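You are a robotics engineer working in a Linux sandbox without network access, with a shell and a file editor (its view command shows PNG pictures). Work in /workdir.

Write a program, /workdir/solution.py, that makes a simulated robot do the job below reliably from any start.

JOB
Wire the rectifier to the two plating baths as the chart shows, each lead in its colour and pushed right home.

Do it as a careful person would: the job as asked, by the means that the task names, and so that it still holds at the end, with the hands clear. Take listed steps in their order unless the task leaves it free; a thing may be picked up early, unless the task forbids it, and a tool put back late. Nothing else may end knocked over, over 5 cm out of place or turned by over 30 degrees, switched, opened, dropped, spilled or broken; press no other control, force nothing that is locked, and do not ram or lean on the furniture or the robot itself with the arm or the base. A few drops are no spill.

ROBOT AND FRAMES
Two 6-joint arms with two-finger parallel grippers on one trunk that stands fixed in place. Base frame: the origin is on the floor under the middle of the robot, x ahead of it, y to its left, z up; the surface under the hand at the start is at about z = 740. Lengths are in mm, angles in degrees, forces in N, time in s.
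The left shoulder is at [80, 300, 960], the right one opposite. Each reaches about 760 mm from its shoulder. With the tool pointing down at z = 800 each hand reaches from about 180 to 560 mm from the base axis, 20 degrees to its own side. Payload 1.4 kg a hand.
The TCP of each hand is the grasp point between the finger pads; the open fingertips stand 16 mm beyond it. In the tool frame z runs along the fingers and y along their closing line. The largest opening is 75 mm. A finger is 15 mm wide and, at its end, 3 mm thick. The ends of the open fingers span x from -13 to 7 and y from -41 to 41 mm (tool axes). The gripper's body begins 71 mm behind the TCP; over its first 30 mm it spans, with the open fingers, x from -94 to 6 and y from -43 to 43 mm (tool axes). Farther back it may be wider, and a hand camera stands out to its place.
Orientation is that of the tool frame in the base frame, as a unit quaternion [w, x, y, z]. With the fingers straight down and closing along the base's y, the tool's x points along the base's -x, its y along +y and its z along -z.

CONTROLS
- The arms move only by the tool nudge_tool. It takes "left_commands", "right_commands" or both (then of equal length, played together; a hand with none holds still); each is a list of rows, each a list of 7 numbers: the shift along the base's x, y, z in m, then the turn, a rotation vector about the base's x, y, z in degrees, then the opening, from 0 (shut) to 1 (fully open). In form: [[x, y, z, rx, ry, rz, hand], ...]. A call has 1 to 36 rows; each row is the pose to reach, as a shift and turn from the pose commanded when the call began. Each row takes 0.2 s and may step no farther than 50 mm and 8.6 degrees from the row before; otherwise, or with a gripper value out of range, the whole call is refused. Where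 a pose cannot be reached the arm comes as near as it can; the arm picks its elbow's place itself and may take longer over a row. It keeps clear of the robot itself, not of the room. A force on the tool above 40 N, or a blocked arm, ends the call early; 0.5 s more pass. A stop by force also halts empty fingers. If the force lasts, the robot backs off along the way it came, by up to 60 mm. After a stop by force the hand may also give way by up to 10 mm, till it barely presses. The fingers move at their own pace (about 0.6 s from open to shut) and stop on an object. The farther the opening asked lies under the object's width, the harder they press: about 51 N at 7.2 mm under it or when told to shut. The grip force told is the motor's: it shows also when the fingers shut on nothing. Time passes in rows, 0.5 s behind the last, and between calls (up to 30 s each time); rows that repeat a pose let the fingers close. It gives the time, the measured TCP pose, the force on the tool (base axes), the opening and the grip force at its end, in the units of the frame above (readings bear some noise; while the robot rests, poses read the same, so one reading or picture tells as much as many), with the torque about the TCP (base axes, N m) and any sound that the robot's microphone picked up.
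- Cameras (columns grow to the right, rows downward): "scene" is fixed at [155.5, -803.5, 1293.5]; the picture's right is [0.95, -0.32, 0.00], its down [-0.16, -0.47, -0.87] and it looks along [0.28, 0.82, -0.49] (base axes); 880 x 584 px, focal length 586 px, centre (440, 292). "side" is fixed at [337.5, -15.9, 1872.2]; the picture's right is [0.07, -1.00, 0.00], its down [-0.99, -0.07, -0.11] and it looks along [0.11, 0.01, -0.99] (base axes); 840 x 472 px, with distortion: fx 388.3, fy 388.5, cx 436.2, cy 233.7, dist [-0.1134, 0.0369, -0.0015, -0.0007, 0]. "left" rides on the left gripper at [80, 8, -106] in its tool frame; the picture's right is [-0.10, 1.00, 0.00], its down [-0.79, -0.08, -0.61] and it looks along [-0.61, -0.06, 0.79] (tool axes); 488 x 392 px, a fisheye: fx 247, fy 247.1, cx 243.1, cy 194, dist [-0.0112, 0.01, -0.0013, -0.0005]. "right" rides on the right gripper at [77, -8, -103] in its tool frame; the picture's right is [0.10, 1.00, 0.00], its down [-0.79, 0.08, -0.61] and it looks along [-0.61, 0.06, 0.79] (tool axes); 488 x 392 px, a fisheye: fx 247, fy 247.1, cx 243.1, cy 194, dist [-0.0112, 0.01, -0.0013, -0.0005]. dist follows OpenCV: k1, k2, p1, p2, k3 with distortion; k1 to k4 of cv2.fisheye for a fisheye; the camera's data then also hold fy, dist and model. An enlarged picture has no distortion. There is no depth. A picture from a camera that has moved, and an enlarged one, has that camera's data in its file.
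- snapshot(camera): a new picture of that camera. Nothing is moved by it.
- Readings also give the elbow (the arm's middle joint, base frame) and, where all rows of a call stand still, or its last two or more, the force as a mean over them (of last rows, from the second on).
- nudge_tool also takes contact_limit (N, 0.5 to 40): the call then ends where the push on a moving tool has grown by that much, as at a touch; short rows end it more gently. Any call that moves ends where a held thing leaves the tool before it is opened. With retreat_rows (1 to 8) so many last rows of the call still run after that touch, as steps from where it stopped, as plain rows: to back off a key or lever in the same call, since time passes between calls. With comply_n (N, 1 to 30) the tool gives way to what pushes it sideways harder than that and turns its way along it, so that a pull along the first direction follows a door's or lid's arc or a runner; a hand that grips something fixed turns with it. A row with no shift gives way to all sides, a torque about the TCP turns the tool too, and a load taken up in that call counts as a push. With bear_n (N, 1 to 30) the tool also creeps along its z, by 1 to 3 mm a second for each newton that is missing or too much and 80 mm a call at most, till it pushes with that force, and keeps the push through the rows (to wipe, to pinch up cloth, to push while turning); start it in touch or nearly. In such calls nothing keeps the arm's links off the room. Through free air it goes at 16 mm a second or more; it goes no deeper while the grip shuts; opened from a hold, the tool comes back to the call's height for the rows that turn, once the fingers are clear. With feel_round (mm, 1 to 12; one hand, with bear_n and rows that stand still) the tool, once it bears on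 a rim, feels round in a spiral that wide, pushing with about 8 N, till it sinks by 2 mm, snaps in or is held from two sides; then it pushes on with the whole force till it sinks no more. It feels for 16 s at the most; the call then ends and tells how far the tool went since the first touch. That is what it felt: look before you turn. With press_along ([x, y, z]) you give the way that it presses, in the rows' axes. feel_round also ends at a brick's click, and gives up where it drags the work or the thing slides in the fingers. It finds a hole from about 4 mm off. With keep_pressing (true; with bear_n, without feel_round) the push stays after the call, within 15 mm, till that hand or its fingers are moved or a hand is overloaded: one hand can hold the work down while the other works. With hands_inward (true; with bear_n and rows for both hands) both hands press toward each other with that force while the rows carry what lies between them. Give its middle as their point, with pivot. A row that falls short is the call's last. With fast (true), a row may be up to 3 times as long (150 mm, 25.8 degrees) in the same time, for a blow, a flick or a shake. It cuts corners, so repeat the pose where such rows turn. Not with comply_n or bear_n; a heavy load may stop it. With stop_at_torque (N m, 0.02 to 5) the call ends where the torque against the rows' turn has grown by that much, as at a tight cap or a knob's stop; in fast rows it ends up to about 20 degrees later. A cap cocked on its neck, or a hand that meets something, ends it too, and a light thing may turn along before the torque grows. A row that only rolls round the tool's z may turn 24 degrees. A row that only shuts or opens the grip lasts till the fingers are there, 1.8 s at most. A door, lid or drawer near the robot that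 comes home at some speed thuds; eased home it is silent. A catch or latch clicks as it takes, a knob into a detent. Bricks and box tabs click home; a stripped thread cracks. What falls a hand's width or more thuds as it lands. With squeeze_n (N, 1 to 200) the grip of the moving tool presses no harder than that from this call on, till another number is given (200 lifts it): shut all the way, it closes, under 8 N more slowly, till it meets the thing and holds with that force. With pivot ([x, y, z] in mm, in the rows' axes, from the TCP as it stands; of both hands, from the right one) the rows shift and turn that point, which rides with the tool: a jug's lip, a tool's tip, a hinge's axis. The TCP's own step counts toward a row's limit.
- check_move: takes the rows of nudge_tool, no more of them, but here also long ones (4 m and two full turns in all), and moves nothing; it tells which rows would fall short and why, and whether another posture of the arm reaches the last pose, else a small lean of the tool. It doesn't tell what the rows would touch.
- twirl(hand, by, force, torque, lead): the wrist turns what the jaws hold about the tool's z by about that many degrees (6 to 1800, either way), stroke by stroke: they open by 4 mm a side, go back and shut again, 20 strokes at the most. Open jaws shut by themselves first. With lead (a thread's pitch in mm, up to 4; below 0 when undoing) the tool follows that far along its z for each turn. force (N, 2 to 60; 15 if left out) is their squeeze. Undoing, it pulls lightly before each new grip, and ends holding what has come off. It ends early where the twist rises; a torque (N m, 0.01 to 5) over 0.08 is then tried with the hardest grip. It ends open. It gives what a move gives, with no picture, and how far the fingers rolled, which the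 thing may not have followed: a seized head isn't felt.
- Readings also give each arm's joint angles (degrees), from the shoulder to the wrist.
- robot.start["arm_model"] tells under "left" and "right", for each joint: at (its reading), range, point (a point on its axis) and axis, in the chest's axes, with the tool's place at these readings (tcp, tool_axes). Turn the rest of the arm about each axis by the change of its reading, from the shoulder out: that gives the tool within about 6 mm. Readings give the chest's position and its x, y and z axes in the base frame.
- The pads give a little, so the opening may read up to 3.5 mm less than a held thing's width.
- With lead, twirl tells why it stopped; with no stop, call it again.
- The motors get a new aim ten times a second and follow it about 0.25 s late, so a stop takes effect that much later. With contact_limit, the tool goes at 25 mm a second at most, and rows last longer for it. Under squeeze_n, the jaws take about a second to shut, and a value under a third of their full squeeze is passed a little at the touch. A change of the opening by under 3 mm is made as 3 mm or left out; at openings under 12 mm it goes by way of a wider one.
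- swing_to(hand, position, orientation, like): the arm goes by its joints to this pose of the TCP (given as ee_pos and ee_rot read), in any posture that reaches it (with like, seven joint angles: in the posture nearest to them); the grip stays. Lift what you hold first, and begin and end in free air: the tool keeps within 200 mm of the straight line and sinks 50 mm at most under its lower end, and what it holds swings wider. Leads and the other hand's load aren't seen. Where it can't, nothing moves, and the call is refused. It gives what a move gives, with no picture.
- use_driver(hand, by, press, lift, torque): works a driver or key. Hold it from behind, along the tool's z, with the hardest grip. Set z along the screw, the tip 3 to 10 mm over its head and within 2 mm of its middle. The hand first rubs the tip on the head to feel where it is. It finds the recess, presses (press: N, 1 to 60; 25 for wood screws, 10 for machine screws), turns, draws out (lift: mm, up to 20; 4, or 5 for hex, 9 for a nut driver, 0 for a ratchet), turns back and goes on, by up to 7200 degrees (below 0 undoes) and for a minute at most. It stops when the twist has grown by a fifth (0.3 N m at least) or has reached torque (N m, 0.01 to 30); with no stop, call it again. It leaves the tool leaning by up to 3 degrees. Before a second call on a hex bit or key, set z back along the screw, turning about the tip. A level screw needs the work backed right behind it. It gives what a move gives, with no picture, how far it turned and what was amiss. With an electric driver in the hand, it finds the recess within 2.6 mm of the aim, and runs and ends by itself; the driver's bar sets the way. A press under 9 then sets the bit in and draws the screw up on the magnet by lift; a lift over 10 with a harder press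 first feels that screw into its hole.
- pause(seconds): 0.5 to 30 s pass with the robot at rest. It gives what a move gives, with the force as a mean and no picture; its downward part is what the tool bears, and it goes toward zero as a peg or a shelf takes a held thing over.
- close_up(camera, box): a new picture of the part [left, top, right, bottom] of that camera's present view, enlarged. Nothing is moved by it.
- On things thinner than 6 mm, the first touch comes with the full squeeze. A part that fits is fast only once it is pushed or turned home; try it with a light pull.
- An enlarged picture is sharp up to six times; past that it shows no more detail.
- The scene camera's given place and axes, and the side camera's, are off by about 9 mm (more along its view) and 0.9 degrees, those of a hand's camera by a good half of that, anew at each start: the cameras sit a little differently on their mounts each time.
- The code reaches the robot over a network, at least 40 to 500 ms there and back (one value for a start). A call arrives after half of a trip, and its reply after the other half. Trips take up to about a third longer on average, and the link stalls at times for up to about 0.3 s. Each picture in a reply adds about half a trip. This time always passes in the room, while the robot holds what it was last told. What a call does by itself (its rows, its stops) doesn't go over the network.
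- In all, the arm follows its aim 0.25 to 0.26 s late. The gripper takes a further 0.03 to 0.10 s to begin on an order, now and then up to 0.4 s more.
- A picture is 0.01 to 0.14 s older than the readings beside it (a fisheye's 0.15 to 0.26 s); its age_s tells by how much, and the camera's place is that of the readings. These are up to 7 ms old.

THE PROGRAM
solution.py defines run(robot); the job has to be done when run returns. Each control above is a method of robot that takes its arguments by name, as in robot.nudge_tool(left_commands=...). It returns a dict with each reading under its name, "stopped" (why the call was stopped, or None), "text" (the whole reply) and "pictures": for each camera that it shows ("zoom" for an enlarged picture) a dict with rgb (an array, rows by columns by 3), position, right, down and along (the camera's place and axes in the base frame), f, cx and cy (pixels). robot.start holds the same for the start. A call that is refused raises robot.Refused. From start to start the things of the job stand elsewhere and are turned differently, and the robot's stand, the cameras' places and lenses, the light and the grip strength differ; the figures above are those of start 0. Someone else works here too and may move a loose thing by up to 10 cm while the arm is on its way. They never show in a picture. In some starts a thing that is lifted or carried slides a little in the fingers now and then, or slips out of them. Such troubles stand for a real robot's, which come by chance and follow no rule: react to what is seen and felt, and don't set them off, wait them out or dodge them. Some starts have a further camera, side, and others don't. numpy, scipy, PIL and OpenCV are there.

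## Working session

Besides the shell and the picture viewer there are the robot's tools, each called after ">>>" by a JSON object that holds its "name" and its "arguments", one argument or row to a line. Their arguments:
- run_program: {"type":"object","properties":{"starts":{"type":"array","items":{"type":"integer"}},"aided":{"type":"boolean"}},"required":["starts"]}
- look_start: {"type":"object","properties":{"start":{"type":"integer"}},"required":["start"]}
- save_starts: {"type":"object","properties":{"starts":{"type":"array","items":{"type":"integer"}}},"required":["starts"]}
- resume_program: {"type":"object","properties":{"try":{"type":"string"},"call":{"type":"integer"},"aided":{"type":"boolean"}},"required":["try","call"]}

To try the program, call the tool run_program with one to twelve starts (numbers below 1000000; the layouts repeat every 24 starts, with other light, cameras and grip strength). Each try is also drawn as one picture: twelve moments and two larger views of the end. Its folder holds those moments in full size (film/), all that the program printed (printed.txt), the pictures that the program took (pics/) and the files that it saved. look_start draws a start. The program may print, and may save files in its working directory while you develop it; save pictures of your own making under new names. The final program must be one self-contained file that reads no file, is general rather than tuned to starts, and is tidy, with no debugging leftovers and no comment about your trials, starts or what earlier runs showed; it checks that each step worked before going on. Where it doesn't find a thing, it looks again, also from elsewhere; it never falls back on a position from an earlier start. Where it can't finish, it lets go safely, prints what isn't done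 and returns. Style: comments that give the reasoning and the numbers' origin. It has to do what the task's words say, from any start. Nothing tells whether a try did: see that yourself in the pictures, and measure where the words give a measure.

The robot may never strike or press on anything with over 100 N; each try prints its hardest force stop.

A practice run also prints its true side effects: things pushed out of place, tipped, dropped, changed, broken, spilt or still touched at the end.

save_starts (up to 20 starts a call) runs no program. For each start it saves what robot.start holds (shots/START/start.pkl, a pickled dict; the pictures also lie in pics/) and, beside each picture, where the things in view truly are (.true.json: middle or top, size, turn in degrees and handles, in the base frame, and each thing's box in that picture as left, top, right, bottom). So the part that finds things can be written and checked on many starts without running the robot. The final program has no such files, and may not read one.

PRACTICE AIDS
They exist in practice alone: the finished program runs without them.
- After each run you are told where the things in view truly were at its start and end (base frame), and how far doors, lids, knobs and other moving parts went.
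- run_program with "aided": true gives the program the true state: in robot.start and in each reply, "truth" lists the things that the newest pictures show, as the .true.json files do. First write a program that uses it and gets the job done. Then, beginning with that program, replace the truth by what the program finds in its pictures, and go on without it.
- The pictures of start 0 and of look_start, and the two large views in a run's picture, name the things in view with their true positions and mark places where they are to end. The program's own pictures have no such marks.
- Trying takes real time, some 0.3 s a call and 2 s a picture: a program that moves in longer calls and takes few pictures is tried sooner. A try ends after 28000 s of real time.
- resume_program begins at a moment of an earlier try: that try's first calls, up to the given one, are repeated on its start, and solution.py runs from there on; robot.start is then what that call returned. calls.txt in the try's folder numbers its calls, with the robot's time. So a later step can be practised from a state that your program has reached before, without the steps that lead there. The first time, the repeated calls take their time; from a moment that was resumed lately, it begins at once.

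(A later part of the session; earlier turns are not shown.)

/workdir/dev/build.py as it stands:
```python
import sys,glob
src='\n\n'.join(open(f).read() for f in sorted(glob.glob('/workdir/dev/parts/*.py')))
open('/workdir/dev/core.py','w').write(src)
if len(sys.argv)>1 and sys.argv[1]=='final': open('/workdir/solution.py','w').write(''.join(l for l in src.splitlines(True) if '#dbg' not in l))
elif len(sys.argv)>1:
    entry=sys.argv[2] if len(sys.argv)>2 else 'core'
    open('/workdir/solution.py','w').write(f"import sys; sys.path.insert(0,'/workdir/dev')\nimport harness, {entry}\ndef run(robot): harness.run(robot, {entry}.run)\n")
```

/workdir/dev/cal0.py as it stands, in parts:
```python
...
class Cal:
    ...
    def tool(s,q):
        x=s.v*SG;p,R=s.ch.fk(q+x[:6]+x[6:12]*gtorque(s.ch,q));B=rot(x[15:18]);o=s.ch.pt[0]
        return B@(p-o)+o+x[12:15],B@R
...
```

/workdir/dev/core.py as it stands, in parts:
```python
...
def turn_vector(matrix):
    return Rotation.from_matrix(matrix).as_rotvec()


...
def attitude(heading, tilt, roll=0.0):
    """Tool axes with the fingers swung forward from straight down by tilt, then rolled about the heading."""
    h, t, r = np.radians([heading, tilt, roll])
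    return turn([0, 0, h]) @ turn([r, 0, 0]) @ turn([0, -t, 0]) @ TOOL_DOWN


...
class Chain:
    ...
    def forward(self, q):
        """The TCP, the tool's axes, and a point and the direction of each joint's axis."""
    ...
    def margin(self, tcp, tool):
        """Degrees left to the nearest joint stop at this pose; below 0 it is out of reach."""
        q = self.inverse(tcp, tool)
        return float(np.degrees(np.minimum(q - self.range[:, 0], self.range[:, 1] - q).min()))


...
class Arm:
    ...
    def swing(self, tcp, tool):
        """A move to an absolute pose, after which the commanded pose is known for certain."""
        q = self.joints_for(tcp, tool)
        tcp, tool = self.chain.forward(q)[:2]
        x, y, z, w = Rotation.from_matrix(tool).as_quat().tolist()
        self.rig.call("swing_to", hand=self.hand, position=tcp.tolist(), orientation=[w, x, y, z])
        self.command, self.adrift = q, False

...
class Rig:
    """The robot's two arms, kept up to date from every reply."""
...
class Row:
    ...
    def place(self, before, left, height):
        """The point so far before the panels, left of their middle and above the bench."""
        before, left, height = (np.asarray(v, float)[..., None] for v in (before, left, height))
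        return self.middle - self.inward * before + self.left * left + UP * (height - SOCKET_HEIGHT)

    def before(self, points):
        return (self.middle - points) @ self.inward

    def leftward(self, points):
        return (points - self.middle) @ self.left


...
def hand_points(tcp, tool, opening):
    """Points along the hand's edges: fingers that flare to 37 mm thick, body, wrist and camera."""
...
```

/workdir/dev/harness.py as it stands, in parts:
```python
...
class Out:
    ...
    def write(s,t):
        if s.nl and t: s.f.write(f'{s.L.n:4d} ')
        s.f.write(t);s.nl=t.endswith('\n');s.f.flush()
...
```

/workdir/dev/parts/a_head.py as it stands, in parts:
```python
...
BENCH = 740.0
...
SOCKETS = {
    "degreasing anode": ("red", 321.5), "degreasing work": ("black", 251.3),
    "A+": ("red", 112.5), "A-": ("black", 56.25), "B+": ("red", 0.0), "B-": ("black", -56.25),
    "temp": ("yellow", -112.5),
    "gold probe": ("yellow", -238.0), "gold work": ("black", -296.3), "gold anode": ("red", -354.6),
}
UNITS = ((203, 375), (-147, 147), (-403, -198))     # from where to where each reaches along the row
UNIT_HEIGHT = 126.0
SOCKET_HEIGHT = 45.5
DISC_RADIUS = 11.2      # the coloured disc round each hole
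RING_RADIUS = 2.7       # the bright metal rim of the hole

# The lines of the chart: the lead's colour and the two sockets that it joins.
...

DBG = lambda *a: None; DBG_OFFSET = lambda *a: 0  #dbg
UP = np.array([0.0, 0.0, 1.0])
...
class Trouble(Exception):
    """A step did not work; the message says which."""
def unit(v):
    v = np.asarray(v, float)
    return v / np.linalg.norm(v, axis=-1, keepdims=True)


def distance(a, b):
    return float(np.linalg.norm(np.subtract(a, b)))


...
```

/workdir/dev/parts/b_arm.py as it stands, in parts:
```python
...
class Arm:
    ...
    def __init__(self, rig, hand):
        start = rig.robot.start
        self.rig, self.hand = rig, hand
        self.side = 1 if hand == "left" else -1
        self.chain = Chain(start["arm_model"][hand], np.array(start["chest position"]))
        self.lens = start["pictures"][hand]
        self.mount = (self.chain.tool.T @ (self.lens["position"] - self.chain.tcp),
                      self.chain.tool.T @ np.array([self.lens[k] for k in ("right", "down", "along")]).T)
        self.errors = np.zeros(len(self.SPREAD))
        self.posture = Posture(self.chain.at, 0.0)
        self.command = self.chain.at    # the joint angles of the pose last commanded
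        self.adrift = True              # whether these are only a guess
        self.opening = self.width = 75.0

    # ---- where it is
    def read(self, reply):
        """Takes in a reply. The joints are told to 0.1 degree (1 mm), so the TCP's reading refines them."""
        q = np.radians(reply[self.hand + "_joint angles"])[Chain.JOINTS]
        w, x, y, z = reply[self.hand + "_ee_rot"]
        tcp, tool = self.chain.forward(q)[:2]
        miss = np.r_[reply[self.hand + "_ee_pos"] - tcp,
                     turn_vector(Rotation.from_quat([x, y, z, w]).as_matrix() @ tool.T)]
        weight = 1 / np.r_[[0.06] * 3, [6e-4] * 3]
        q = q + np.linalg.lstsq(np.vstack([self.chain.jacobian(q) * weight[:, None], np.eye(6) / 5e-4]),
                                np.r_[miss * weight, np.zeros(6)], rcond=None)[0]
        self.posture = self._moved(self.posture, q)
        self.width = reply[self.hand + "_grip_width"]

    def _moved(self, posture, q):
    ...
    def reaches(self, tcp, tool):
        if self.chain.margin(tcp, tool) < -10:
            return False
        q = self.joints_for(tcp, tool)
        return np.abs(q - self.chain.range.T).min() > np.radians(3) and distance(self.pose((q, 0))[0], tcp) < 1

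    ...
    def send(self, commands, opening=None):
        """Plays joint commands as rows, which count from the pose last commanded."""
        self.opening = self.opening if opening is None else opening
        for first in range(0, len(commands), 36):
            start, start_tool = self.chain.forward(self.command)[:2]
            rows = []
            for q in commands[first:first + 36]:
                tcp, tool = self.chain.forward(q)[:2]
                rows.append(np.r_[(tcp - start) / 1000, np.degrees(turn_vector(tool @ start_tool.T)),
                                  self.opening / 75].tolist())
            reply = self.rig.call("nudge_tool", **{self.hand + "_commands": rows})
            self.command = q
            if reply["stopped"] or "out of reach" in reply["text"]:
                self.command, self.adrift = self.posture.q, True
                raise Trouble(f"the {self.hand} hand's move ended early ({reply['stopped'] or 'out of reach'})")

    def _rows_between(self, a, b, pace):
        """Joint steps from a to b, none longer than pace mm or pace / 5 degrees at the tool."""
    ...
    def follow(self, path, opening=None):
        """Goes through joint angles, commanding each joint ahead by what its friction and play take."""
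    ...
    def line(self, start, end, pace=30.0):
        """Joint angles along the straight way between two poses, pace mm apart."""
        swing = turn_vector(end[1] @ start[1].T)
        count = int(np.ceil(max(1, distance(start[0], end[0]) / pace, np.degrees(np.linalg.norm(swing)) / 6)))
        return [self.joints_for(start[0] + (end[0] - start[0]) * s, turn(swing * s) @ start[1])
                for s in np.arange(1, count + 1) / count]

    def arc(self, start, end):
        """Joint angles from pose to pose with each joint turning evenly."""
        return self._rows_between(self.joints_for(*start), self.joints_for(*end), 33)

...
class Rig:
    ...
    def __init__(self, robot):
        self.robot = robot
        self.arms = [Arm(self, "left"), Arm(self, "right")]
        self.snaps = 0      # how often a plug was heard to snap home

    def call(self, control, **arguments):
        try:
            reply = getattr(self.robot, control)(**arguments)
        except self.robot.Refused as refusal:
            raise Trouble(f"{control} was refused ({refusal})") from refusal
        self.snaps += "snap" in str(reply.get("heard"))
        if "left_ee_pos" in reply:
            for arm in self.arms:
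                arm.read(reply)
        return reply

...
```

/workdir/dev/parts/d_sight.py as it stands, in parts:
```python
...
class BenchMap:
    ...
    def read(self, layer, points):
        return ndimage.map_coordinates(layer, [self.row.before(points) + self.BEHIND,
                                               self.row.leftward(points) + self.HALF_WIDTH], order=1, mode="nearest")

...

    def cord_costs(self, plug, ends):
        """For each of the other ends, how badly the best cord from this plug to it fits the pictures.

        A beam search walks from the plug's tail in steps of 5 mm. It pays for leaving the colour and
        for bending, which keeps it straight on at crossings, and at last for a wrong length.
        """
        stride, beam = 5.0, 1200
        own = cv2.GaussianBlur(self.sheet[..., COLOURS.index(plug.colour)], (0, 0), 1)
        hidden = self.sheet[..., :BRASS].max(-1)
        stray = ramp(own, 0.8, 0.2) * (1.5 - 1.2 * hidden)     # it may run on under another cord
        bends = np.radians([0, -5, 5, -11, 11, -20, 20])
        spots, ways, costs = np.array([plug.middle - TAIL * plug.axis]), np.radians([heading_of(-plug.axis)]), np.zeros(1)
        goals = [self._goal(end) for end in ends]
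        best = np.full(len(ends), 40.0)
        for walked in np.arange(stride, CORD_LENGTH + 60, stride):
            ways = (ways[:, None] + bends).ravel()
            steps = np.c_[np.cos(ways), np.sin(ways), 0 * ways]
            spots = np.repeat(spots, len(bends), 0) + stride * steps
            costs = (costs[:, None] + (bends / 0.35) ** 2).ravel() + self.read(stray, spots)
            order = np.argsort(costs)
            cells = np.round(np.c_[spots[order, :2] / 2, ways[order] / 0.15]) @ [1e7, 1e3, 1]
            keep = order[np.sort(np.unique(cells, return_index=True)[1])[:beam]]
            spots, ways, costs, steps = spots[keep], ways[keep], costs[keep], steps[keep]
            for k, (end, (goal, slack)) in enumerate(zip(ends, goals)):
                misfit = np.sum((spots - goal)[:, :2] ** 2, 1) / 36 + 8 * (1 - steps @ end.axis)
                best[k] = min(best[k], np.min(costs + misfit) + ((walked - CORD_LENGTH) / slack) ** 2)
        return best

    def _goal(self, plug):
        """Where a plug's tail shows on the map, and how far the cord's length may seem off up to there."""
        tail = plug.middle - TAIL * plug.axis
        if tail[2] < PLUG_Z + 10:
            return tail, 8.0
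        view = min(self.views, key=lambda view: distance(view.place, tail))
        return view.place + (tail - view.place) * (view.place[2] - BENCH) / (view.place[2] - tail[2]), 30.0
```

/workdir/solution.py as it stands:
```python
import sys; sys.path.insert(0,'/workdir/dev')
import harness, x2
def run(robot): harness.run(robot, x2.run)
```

View /workdir/v/a.png

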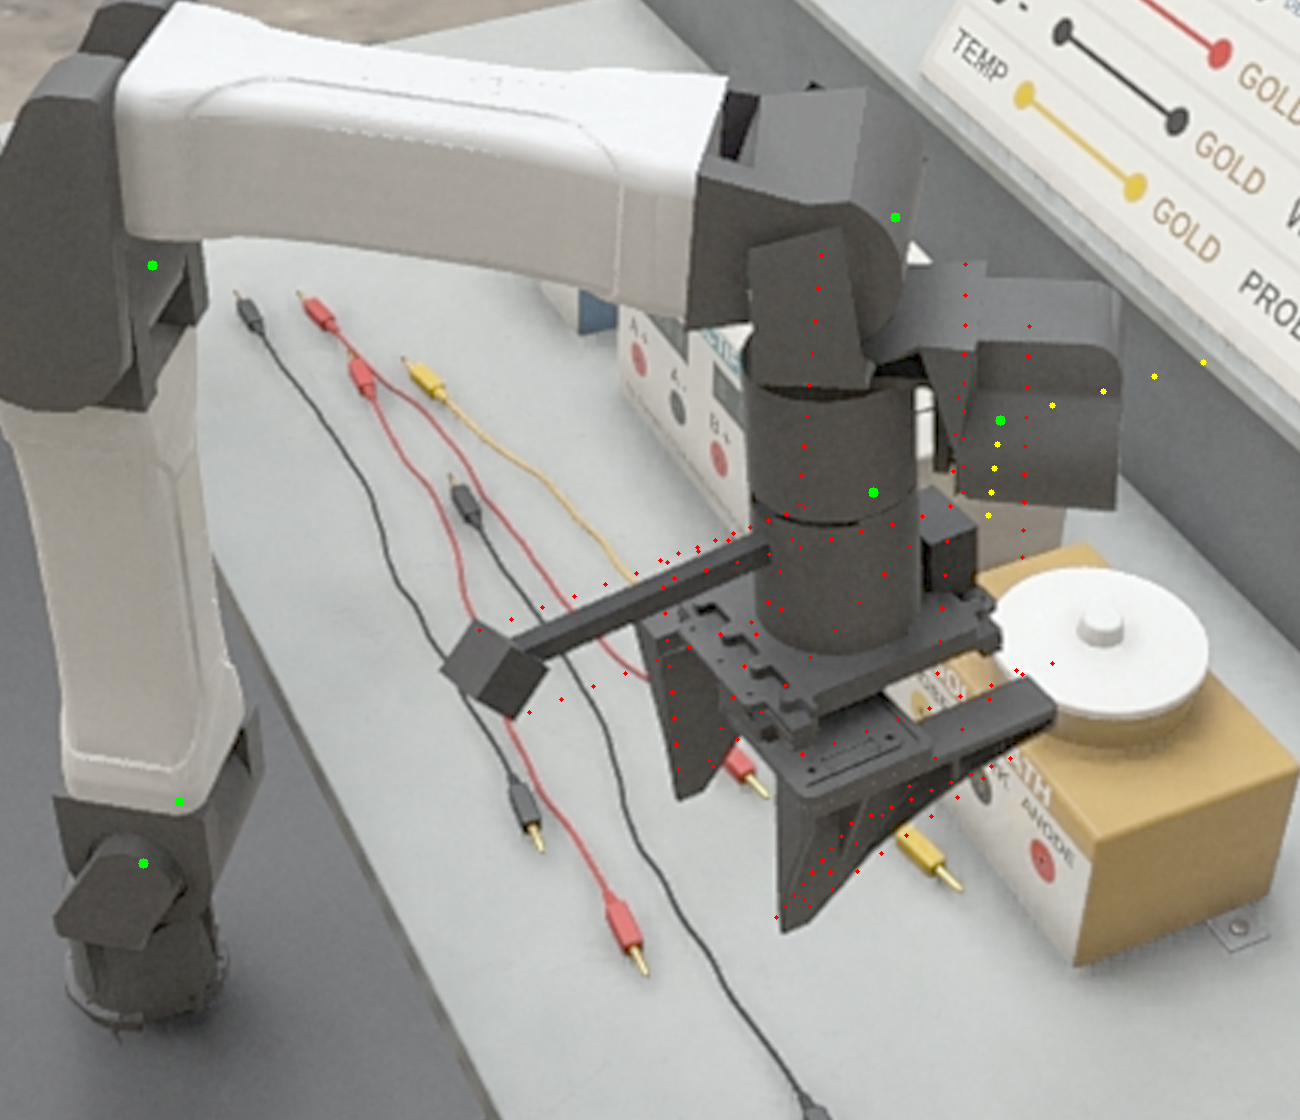

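```bash
cd /workdir && cat > dev/x3.py <<'E'
from core import *
import re
def run(L):
    rig=Rig(L);arm=rig.arms[0]
    for y,z in((150,815),(300,815),(300,757),(150,757),(0,815),(420,815),(300,870)):
        for h,t,r in((0,42,0),(45,42,0),(90,42,0),(-90,42,0),(90,10,0),(90,42,-16),(90,42,16)):
            T=attitude(h,t,r);p0=np.array([360.,y,900]) 
            if arm.chain.margin(p0,T)<2: continue
            if (h,t,r)==(0,42,0) or True: 
                try: arm.swing(np.array([360.,300,960]),T)
                except Trouble: continue
            s,S=arm.chain.forward(arm.command)[:2];rv=np.degrees(turn_vector(T@S.T));X=np.arange(360,180,-5.2)
            rows=[np.r_[(np.array([x,y,z])-s)/1000,rv,.15].tolist() for x in X]
            txt=L.check_move(left_commands=rows)['text'];m=re.search(r'row (\d+): ([^;]*);',txt)
            if m:
                x=X[int(m.group(1))-1];P=hand_points(np.array([x,y,z]),T,11);k=P[:,0].argmin()
                print(y,z,h,t,r,'x',round(x),'nearest',P[k].round(),'margin',round(arm.chain.margin(np.array([x,y,z]),T)),m.group(2))
            else: print(y,z,h,t,r,txt[:100])
E
python3 dev/build.py dev x3
```

```text
(no output)
```

>>> {"name": "run_program", "arguments": {
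  "starts": [0],
  "aided": true
}}

```text
start 0: the program ran to its end; ended at 64 s after 76 calls; force stops 0; side effects: none; picture: runs/023_start0/film.png
truly, at the start (base frame, mm): red lead middle [512.0, 157.0, 743.0]; red plug middle [503.0, 406.0, 746.0], turned 156.0 degrees; red plug middle [505.0, -95.0, 746.0], turned -1.0 degrees; black lead middle [378.0, 120.0, 742.0]; black plug middle [388.0, 352.0, 746.0], turned 152.0 degrees; black plug middle [337.0, -119.0, 746.0], turned 95.0 degrees; yellow lead middle [501.0, 70.0, 743.0]; yellow plug middle [483.0, 312.0, 746.0], turned -31.0 degrees; yellow plug middle [484.0, -179.0, 746.0], turned 113.0 degrees; black lead middle [316.0, -136.0, 742.0]; black plug middle [289.0, 115.0, 746.0], turned 88.0 degrees; black plug middle [342.0, -387.0, 746.0], turned 78.0 degrees; red lead middle [383.0, 16.0, 743.0]; red plug middle [299.0, 231.0, 746.0], turned 28.0 degrees; red plug middle [342.0, -223.0, 746.0], turned 71.0 degrees
truly, at the end (base frame, mm): red lead middle [512.0, 157.0, 743.0]; red plug middle [503.0, 406.0, 746.0], turned 156.0 degrees; red plug middle [505.0, -95.0, 746.0], turned -1.0 degrees; black lead middle [378.0, 120.0, 742.0]; black plug middle [388.0, 352.0, 746.0], turned 152.0 degrees; black plug middle [337.0, -119.0, 746.0], turned 95.0 degrees; yellow lead middle [501.0, 70.0, 743.0]; yellow plug middle [483.0, 312.0, 746.0], turned -31.0 degrees; yellow plug middle [484.0, -179.0, 746.0], turned 113.0 degrees; black lead middle [316.0, -136.0, 742.0]; black plug middle [289.0, 115.0, 746.0], turned 88.0 degrees; black plug middle [342.0, -387.0, 746.0], turned 78.0 degrees; red lead middle [383.0, 16.0, 743.0]; red plug middle [299.0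, 231.0, 746.0], turned 28.0 degrees; red plug middle [342.0, -223.0, 746.0], turned 71.0 degrees
```

```bash
cd /workdir && cut -c6-130 runs/023_start0/out.txt | grep -v "^ *>"
```

```text
150 815 0 42 0 x 318 nearest [183. 172. 828.] margin 23 the arm would meet the robot's body
150 815 45 42 0 x 282 nearest [171.  70. 828.] margin 20 the arm would meet the robot's body
150 815 -90 42 0 x 220 nearest [170. 203. 864.] margin 15 the arm would meet the robot's body
150 815 90 10 0 x 308 nearest [258. 132. 885.] margin -1 joint 6 at its end (1 is at the shoulder)
300 815 0 42 0 x 318 nearest [183. 322. 828.] margin 10 the arm would meet the robot's body
300 815 45 42 0 x 282 nearest [171. 220. 828.] margin 15 the arm would meet the robot's body
300 815 90 42 0 x 246 nearest [196. 247. 864.] margin -2 joint 6 at its end (1 is at the shoulder)
300 815 -90 42 0 x 246 nearest [196. 353. 864.] margin -2 joint 6 at its end (1 is at the shoulder)
300 815 90 10 0 x 214 nearest [164. 282. 885.] margin 19 the arm would meet the robot's body
300 815 90 42 -16 x 303 nearest [210. 199. 974.] margin -1 joint 6 at its end (1 is at the shoulder)
300 815 90 42 16 x 204 nearest [170. 247. 876.] margin 2 the arm would meet the robot's body
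300 757 0 42 0 x 313 nearest [178. 322. 770.] margin 5 the arm would meet the robot's body
300 757 45 42 0 x 282 nearest [171. 220. 770.] margin 10 the arm would meet the robot's body
300 757 90 42 0 x 246 nearest [196. 247. 806.] margin -2 joint 6 at its end (1 is at the shoulder)
300 757 -90 42 0 x 246 nearest [196. 353. 806.] margin -2 joint 6 at its end (1 is at the shoulder)
300 757 90 10 0 x 220 nearest [170. 282. 827.] margin 14 the arm would meet the robot's body
300 757 90 42 -16 x 298 nearest [205. 199. 916.] margin -2 joint 6 at its end (1 is at the shoulder)
300 757 90 42 16 x 209 nearest [175. 247. 818.] margin 2 the arm would meet the robot's body
150 757 0 42 0 x 313 nearest [178. 172. 770.] margin 19 the arm would meet the robot's body
150 757 45 42 0 x 282 nearest [171.  70. 770.] margin 20 the arm would meet the robot's body
150 757 -90 42 0 x 220 nearest [170. 203. 806.] margin 10 the arm would meet the robot's body
150 757 90 10 0 x 308 nearest [258. 132. 827.] margin -1 joint 6 at its end (1 is at the shoulder)
0 815 0 42 0 x 318 nearest [183.  22. 828.] margin 53 the arm would meet the robot's body
0 815 45 42 0 x 282 nearest [171. -80. 828.] margin 2 the arm would meet the robot's body
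0 815 -90 42 0 x 220 nearest [170.  53. 864.] margin 32 the arm would meet the robot's body
420 815 0 42 0 x 318 nearest [183. 442. 828.] margin 19 the arm would meet the robot's body
420 815 45 42 0 x 282 nearest [171. 340. 828.] margin 10 the arm would meet the robot's body
420 815 90 42 0 x 220 nearest [170. 367. 864.] margin 15 the arm would meet the robot's body
420 815 90 10 0 x 214 nearest [164. 402. 885.] margin 27 the arm would meet the robot's body
420 815 90 42 -16 x 235 nearest [143. 319. 974.] margin 5 the arm would meet the robot's body
420 815 90 42 16 x 209 nearest [175. 367. 876.] margin 26 the arm would meet the robot's body
300 870 0 42 0 x 256 nearest [121. 322. 883.] margin 10 the arm would meet the robot's body
300 870 45 42 0 x 188 nearest [ 77. 220. 883.] margin 15 the arm would meet the robot's body
300 870 90 42 0 x 246 nearest [196. 247. 919.] margin -2 joint 6 at its end (1 is at the shoulder)
300 870 -90 42 0 x 246 nearest [196. 353. 919.] margin -2 joint 6 at its end (1 is at the shoulder)
300 870 90 10 0 x 199 nearest [149. 282. 940.] margin 26 the arm would meet the robot's body
300 870 90 42 -16 x 298 nearest [ 205.  199. 1029.] margin -2 joint 6 at its end (1 is at the shoulder)
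300 870 90 42 16 every row is in reach
wall 47 cpu 1
```

```bash
cd /workdir && cat dev/ev3.py; python3 - <<'E'
def sub(p,*pairs):
    s=open(p).read()
    for a,b in pairs:
        assert a in s,(p,a);s=s.replace(a,b)
    open(p,'w').write(s)
sub('dev/parts/a_head.py',
('''UNITS = ((203, 375), (-147, 147), (-403, -198))     # from where to where each reaches along the row
UNIT_HEIGHT = 126.0
''','''# The rectifier, the baths and their lids as boxes: right and left end, set-back from the panels, height.
BOXES = ((-147, 147, 0, 136), (203, 370, 0, 97), (-395, -198, 0, 97), (226, 347, 8, 130), (-357, -236, 8, 130))
'''),
('RING_RADIUS = 2.7       # the bright metal rim of the hole\n',''),
('DBG = lambda *a: None; DBG_OFFSET = lambda *a: 0  #dbg','DBG = lambda *a: None  #dbg'))
sub('dev/parts/b_arm.py',
('''            self.command = q
            if reply["stopped"] or "out of reach" in reply["text"]:
                self.command, self.adrift = self.posture.q, True
''','''            self.command = q
            if reply["stopped"] or "out of reach" in reply["text"]:
                # A stop sets the commands of both arms to where the arms were at that moment.
                for arm in self.rig.arms if reply["stopped"] else [self]:
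                    arm.command, arm.adrift = arm.posture.q, True
'''),
('''        self.opening = self.width = 75.0
''','''        self.opening = self.width = 75.0
        self.torque = np.zeros(3)
'''),
('''        self.width = reply[self.hand + "_grip_width"]
''','''        self.width, self.torque = reply[self.hand + "_grip_width"], np.array(reply[self.hand + "_wrist_torque"])
'''),
('''        self.snaps = 0      # how often a plug was heard to snap home
''','''        self.snapped = self.popped = False      # whether a plug was heard to go home, or to come out
'''),
('''        self.snaps += "snap" in str(reply.get("heard"))
''','''        self.snapped |= "snap" in str(reply.get("heard"))
        self.popped |= "pop" in str(reply.get("heard"))
'''))
sub('dev/parts/d_sight.py',
('''    def cord_costs(self, plug, ends):
        """For each of the other ends, how badly the best cord from this plug to it fits the pictures.

        A beam search walks from the plug's tail in steps of 5 mm. It pays for leaving the colour and
        for bending, which keeps it straight on at crossings, and at last for a wrong length.
        """
''','''    def walk_cord(self, plug):
        """Yields the length walked from a plug's tail and the likeliest spots, directions and costs there.

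        This beam search goes in steps of 5 mm. It pays for leaving the colour and for bending, which
        keeps it straight on at crossings.
        """
'''),
('''        goals = [self._goal(end) for end in ends]
        best = np.full(len(ends), 40.0)
''',''),
('''            spots, ways, costs, steps = spots[keep], ways[keep], costs[keep], steps[keep]
''','''            spots, ways, costs = spots[keep], ways[keep], costs[keep]
            yield walked, spots, steps[keep], costs

    def cord_costs(self, plug, ends):
        """For each of the other ends, how badly the best cord from this plug to it fits the pictures."""
        goals = [self._goal(end) for end in ends]
        best = np.full(len(ends), 40.0)
        for walked, spots, steps, costs in self.walk_cord(plug):
'''))
E
cat > dev/parts/e_room.py <<'E'
# ---------------------------------------------------------------------------------------------------
# Room to move
# ---------------------------------------------------------------------------------------------------
def box_clearance(row, points, low, high):
    """How far points lie outside a box given as (before the panels, to the left, above the bench)."""
    local = np.stack([row.before(points), row.leftward(points), points[..., 2] - BENCH], -1)
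    outside = np.maximum(low - local, local - high)
    return np.linalg.norm(np.maximum(outside, 0), axis=-1) + np.minimum(outside.max(-1), 0)


def unit_clearance(row, points):
    return np.min([box_clearance(row, points, (-200, right, -99), (-setback, left, height))
                   for right, left, setback, height in BOXES], 0)


def hand_points(arm, tcp, tool, opening):
    """Points along the hand's edges: fingers that flare to 37 mm thick, body, wrist, camera and motor."""
    inner = opening / 2
    edges = np.array([[(7, inner + 3.5, 16), (0, inner + 37, -60)], [(-9, inner + 3.5, 16), (-60, inner + 37, -66)],
                      [(-9, inner, 16), (-92, inner, -66)], [(0, inner + 37, -60), (-60, inner + 37, -66)],
                      [(6, 50, -72), (-94, 45, -72)], [(-44, 50, -90), (-44, 45, -200)],
                      [(-94, 20, -101), (-85, 20, -200)], [(0, 20, -110), (97, 22, -100)]])
    half = np.linspace(edges[:, 0], edges[:, 1], 9).reshape(-1, 3)
    # The fifth joint's motor, 66 mm across, stands out from the wrist by 95 mm in the arm's plane.
    wrist = tcp + tool @ arm.chain.wrist
    across = unit(np.cross(UP, wrist - arm.chain.points[0]))
    outward = unit(np.cross(tool[:, 2], across))
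    motor = np.array(list(itertools.product((60, 95), (-33, 33), (-33, 33))))
    return np.vstack([tcp + np.vstack([half, half * [1, -1, 1]]) @ tool.T,
                      wrist + motor @ [outward, across, np.cross(outward, across)]])


class Room:
    """What a hand must keep clear of: the units, the plugs in them, the robot's stand and the other arm."""

    STAND_FRONT, STAND_TOP = 182.0, 885.0   # of the slab under the arms, with the margin that the robot keeps
    LINK_RADIUS = 45.0

    def __init__(self, rig, row, seated):
        self.rig, self.row, self.seated = rig, row, seated

    def clearance(self, arm, tcp, tool, opening):
        points = hand_points(arm, tcp, tool, opening)
        gaps = [unit_clearance(self.row, points), np.max(points[:, ::2] - [self.STAND_FRONT, self.STAND_TOP], 1)]
        for name in self.seated:
            middle = np.array([20, SOCKETS[name][1], SOCKET_HEIGHT])
            gaps.append(box_clearance(self.row, points, middle - [22, 8, 8], middle + [22, 8, 8]))
        return np.min(gaps)

    def admits(self, arm, tcp, tool, opening):
        return self.clearance(arm, tcp, tool, opening) > 2 and arm.reaches(tcp, tool)

    def _balls(self, arm, q, opening):
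        joints = arm.chain.forward(q)[2]
        hand = hand_points(arm, *arm.pose((q, 0)), opening)
        links = np.linspace(joints[:4], joints[1:5], 7).reshape(-1, 3)
        return np.vstack([hand, links]), np.r_[np.zeros(len(hand)), np.full(len(links), self.LINK_RADIUS)]

    def gap_between_arms(self, arm, q, opening):
        other = self.rig.other(arm)
        mine, my_radii = self._balls(arm, q, opening)
        its, its_radii = self._balls(other, other.posture.q, other.width)
        return np.min(cdist(mine, its) - my_radii[:, None] - its_radii)

    def _free(self, arm, q, opening):
        pose = arm.pose((q, 0))
        return min(self.clearance(arm, *pose, opening), self.gap_between_arms(arm, q, opening) - 15,
                   hand_points(arm, *pose, opening)[:, 2].min() - BENCH - 25)

    def first_clear(self, arm, paths, opening):
        """The first path that keeps 18 mm clear of everything, or as much as its ends do."""
        for path in paths:
            wanted = min(20, self._free(arm, arm.posture.q, opening), self._free(arm, path[-1], opening)) - 2
            if all(self._free(arm, q, opening) > wanted for q in path):
                return path
        raise Trouble(f"the {arm.hand} hand has no clear way")

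    def move(self, arm, tcp, tool, opening):
        """Takes an empty hand to a pose: directly if that is clear, else over the top."""
        start, end = arm.pose(), (tcp, tool)

        def paths():
            yield arm.arc(start, end)
            for height, between in itertools.product((170, 240), (arm.arc, arm.line)):
                rise, sink = ((self.row.place(max(self.row.before(p), 120), self.row.leftward(p),
                                              max(p[2] - BENCH, height)), axes) for p, axes in (start, end))
                yield arm.line(start, rise) + between(rise, sink) + arm.line(sink, end)

        arm.follow(self.first_clear(arm, paths(), max(opening, arm.width)), opening)
        if arm.adrift and tcp[2] > BENCH + 200:
            arm.swing(tcp, tool)
        if distance(arm.pose()[0], tcp) > 15:
            arm.adrift = True
            raise Trouble(f"the {arm.hand} hand fell short of its pose")
E
```

```text
import sys;sys.path.insert(0,'/workdir/dev')
from ev1 import *;import io,contextlib
from multiprocessing import Pool
def one(i):
    row,E,V,T=pickle.load(open(f'D/{i}/ov.pkl','rb'));rig=Rig(Replay(f'D/{i}'))
    for a,e in zip(rig.arms,E): a.errors=e
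    J=Job(rig);J.row=Row(*row);J.room=Room(rig,J.row,J.seated);J.bench=BenchMap(J.row,[v for v in V if v.fisheye is None]);o=f'{i}:'
    with contextlib.redirect_stdout(io.StringIO()): TT=[t for c in COLOURS for t in J.tasks(c)]
    t0=time.time()
    for t in TT:
        p=J.plan(t) or J.plan_shift(t)
        if not p or not p.direct or hold_cost(p.hold)>1.5: o+=f' [{J.row.before(t.plug.middle):.0f},{t.plug.middle[1]:.0f},h{heading_of(t.plug.axis):.0f}>{t.socket[:6]} '+('NONE' if not p else f"{'' if p.direct else 'SHIFT'}{p.hold.yaw},{p.hold.roll}")+']'
    return o+f' {len(TT)} {time.time()-t0:.1f}s'
with Pool(2) as p: print('\n'.join(p.map(one,range(24))))
```

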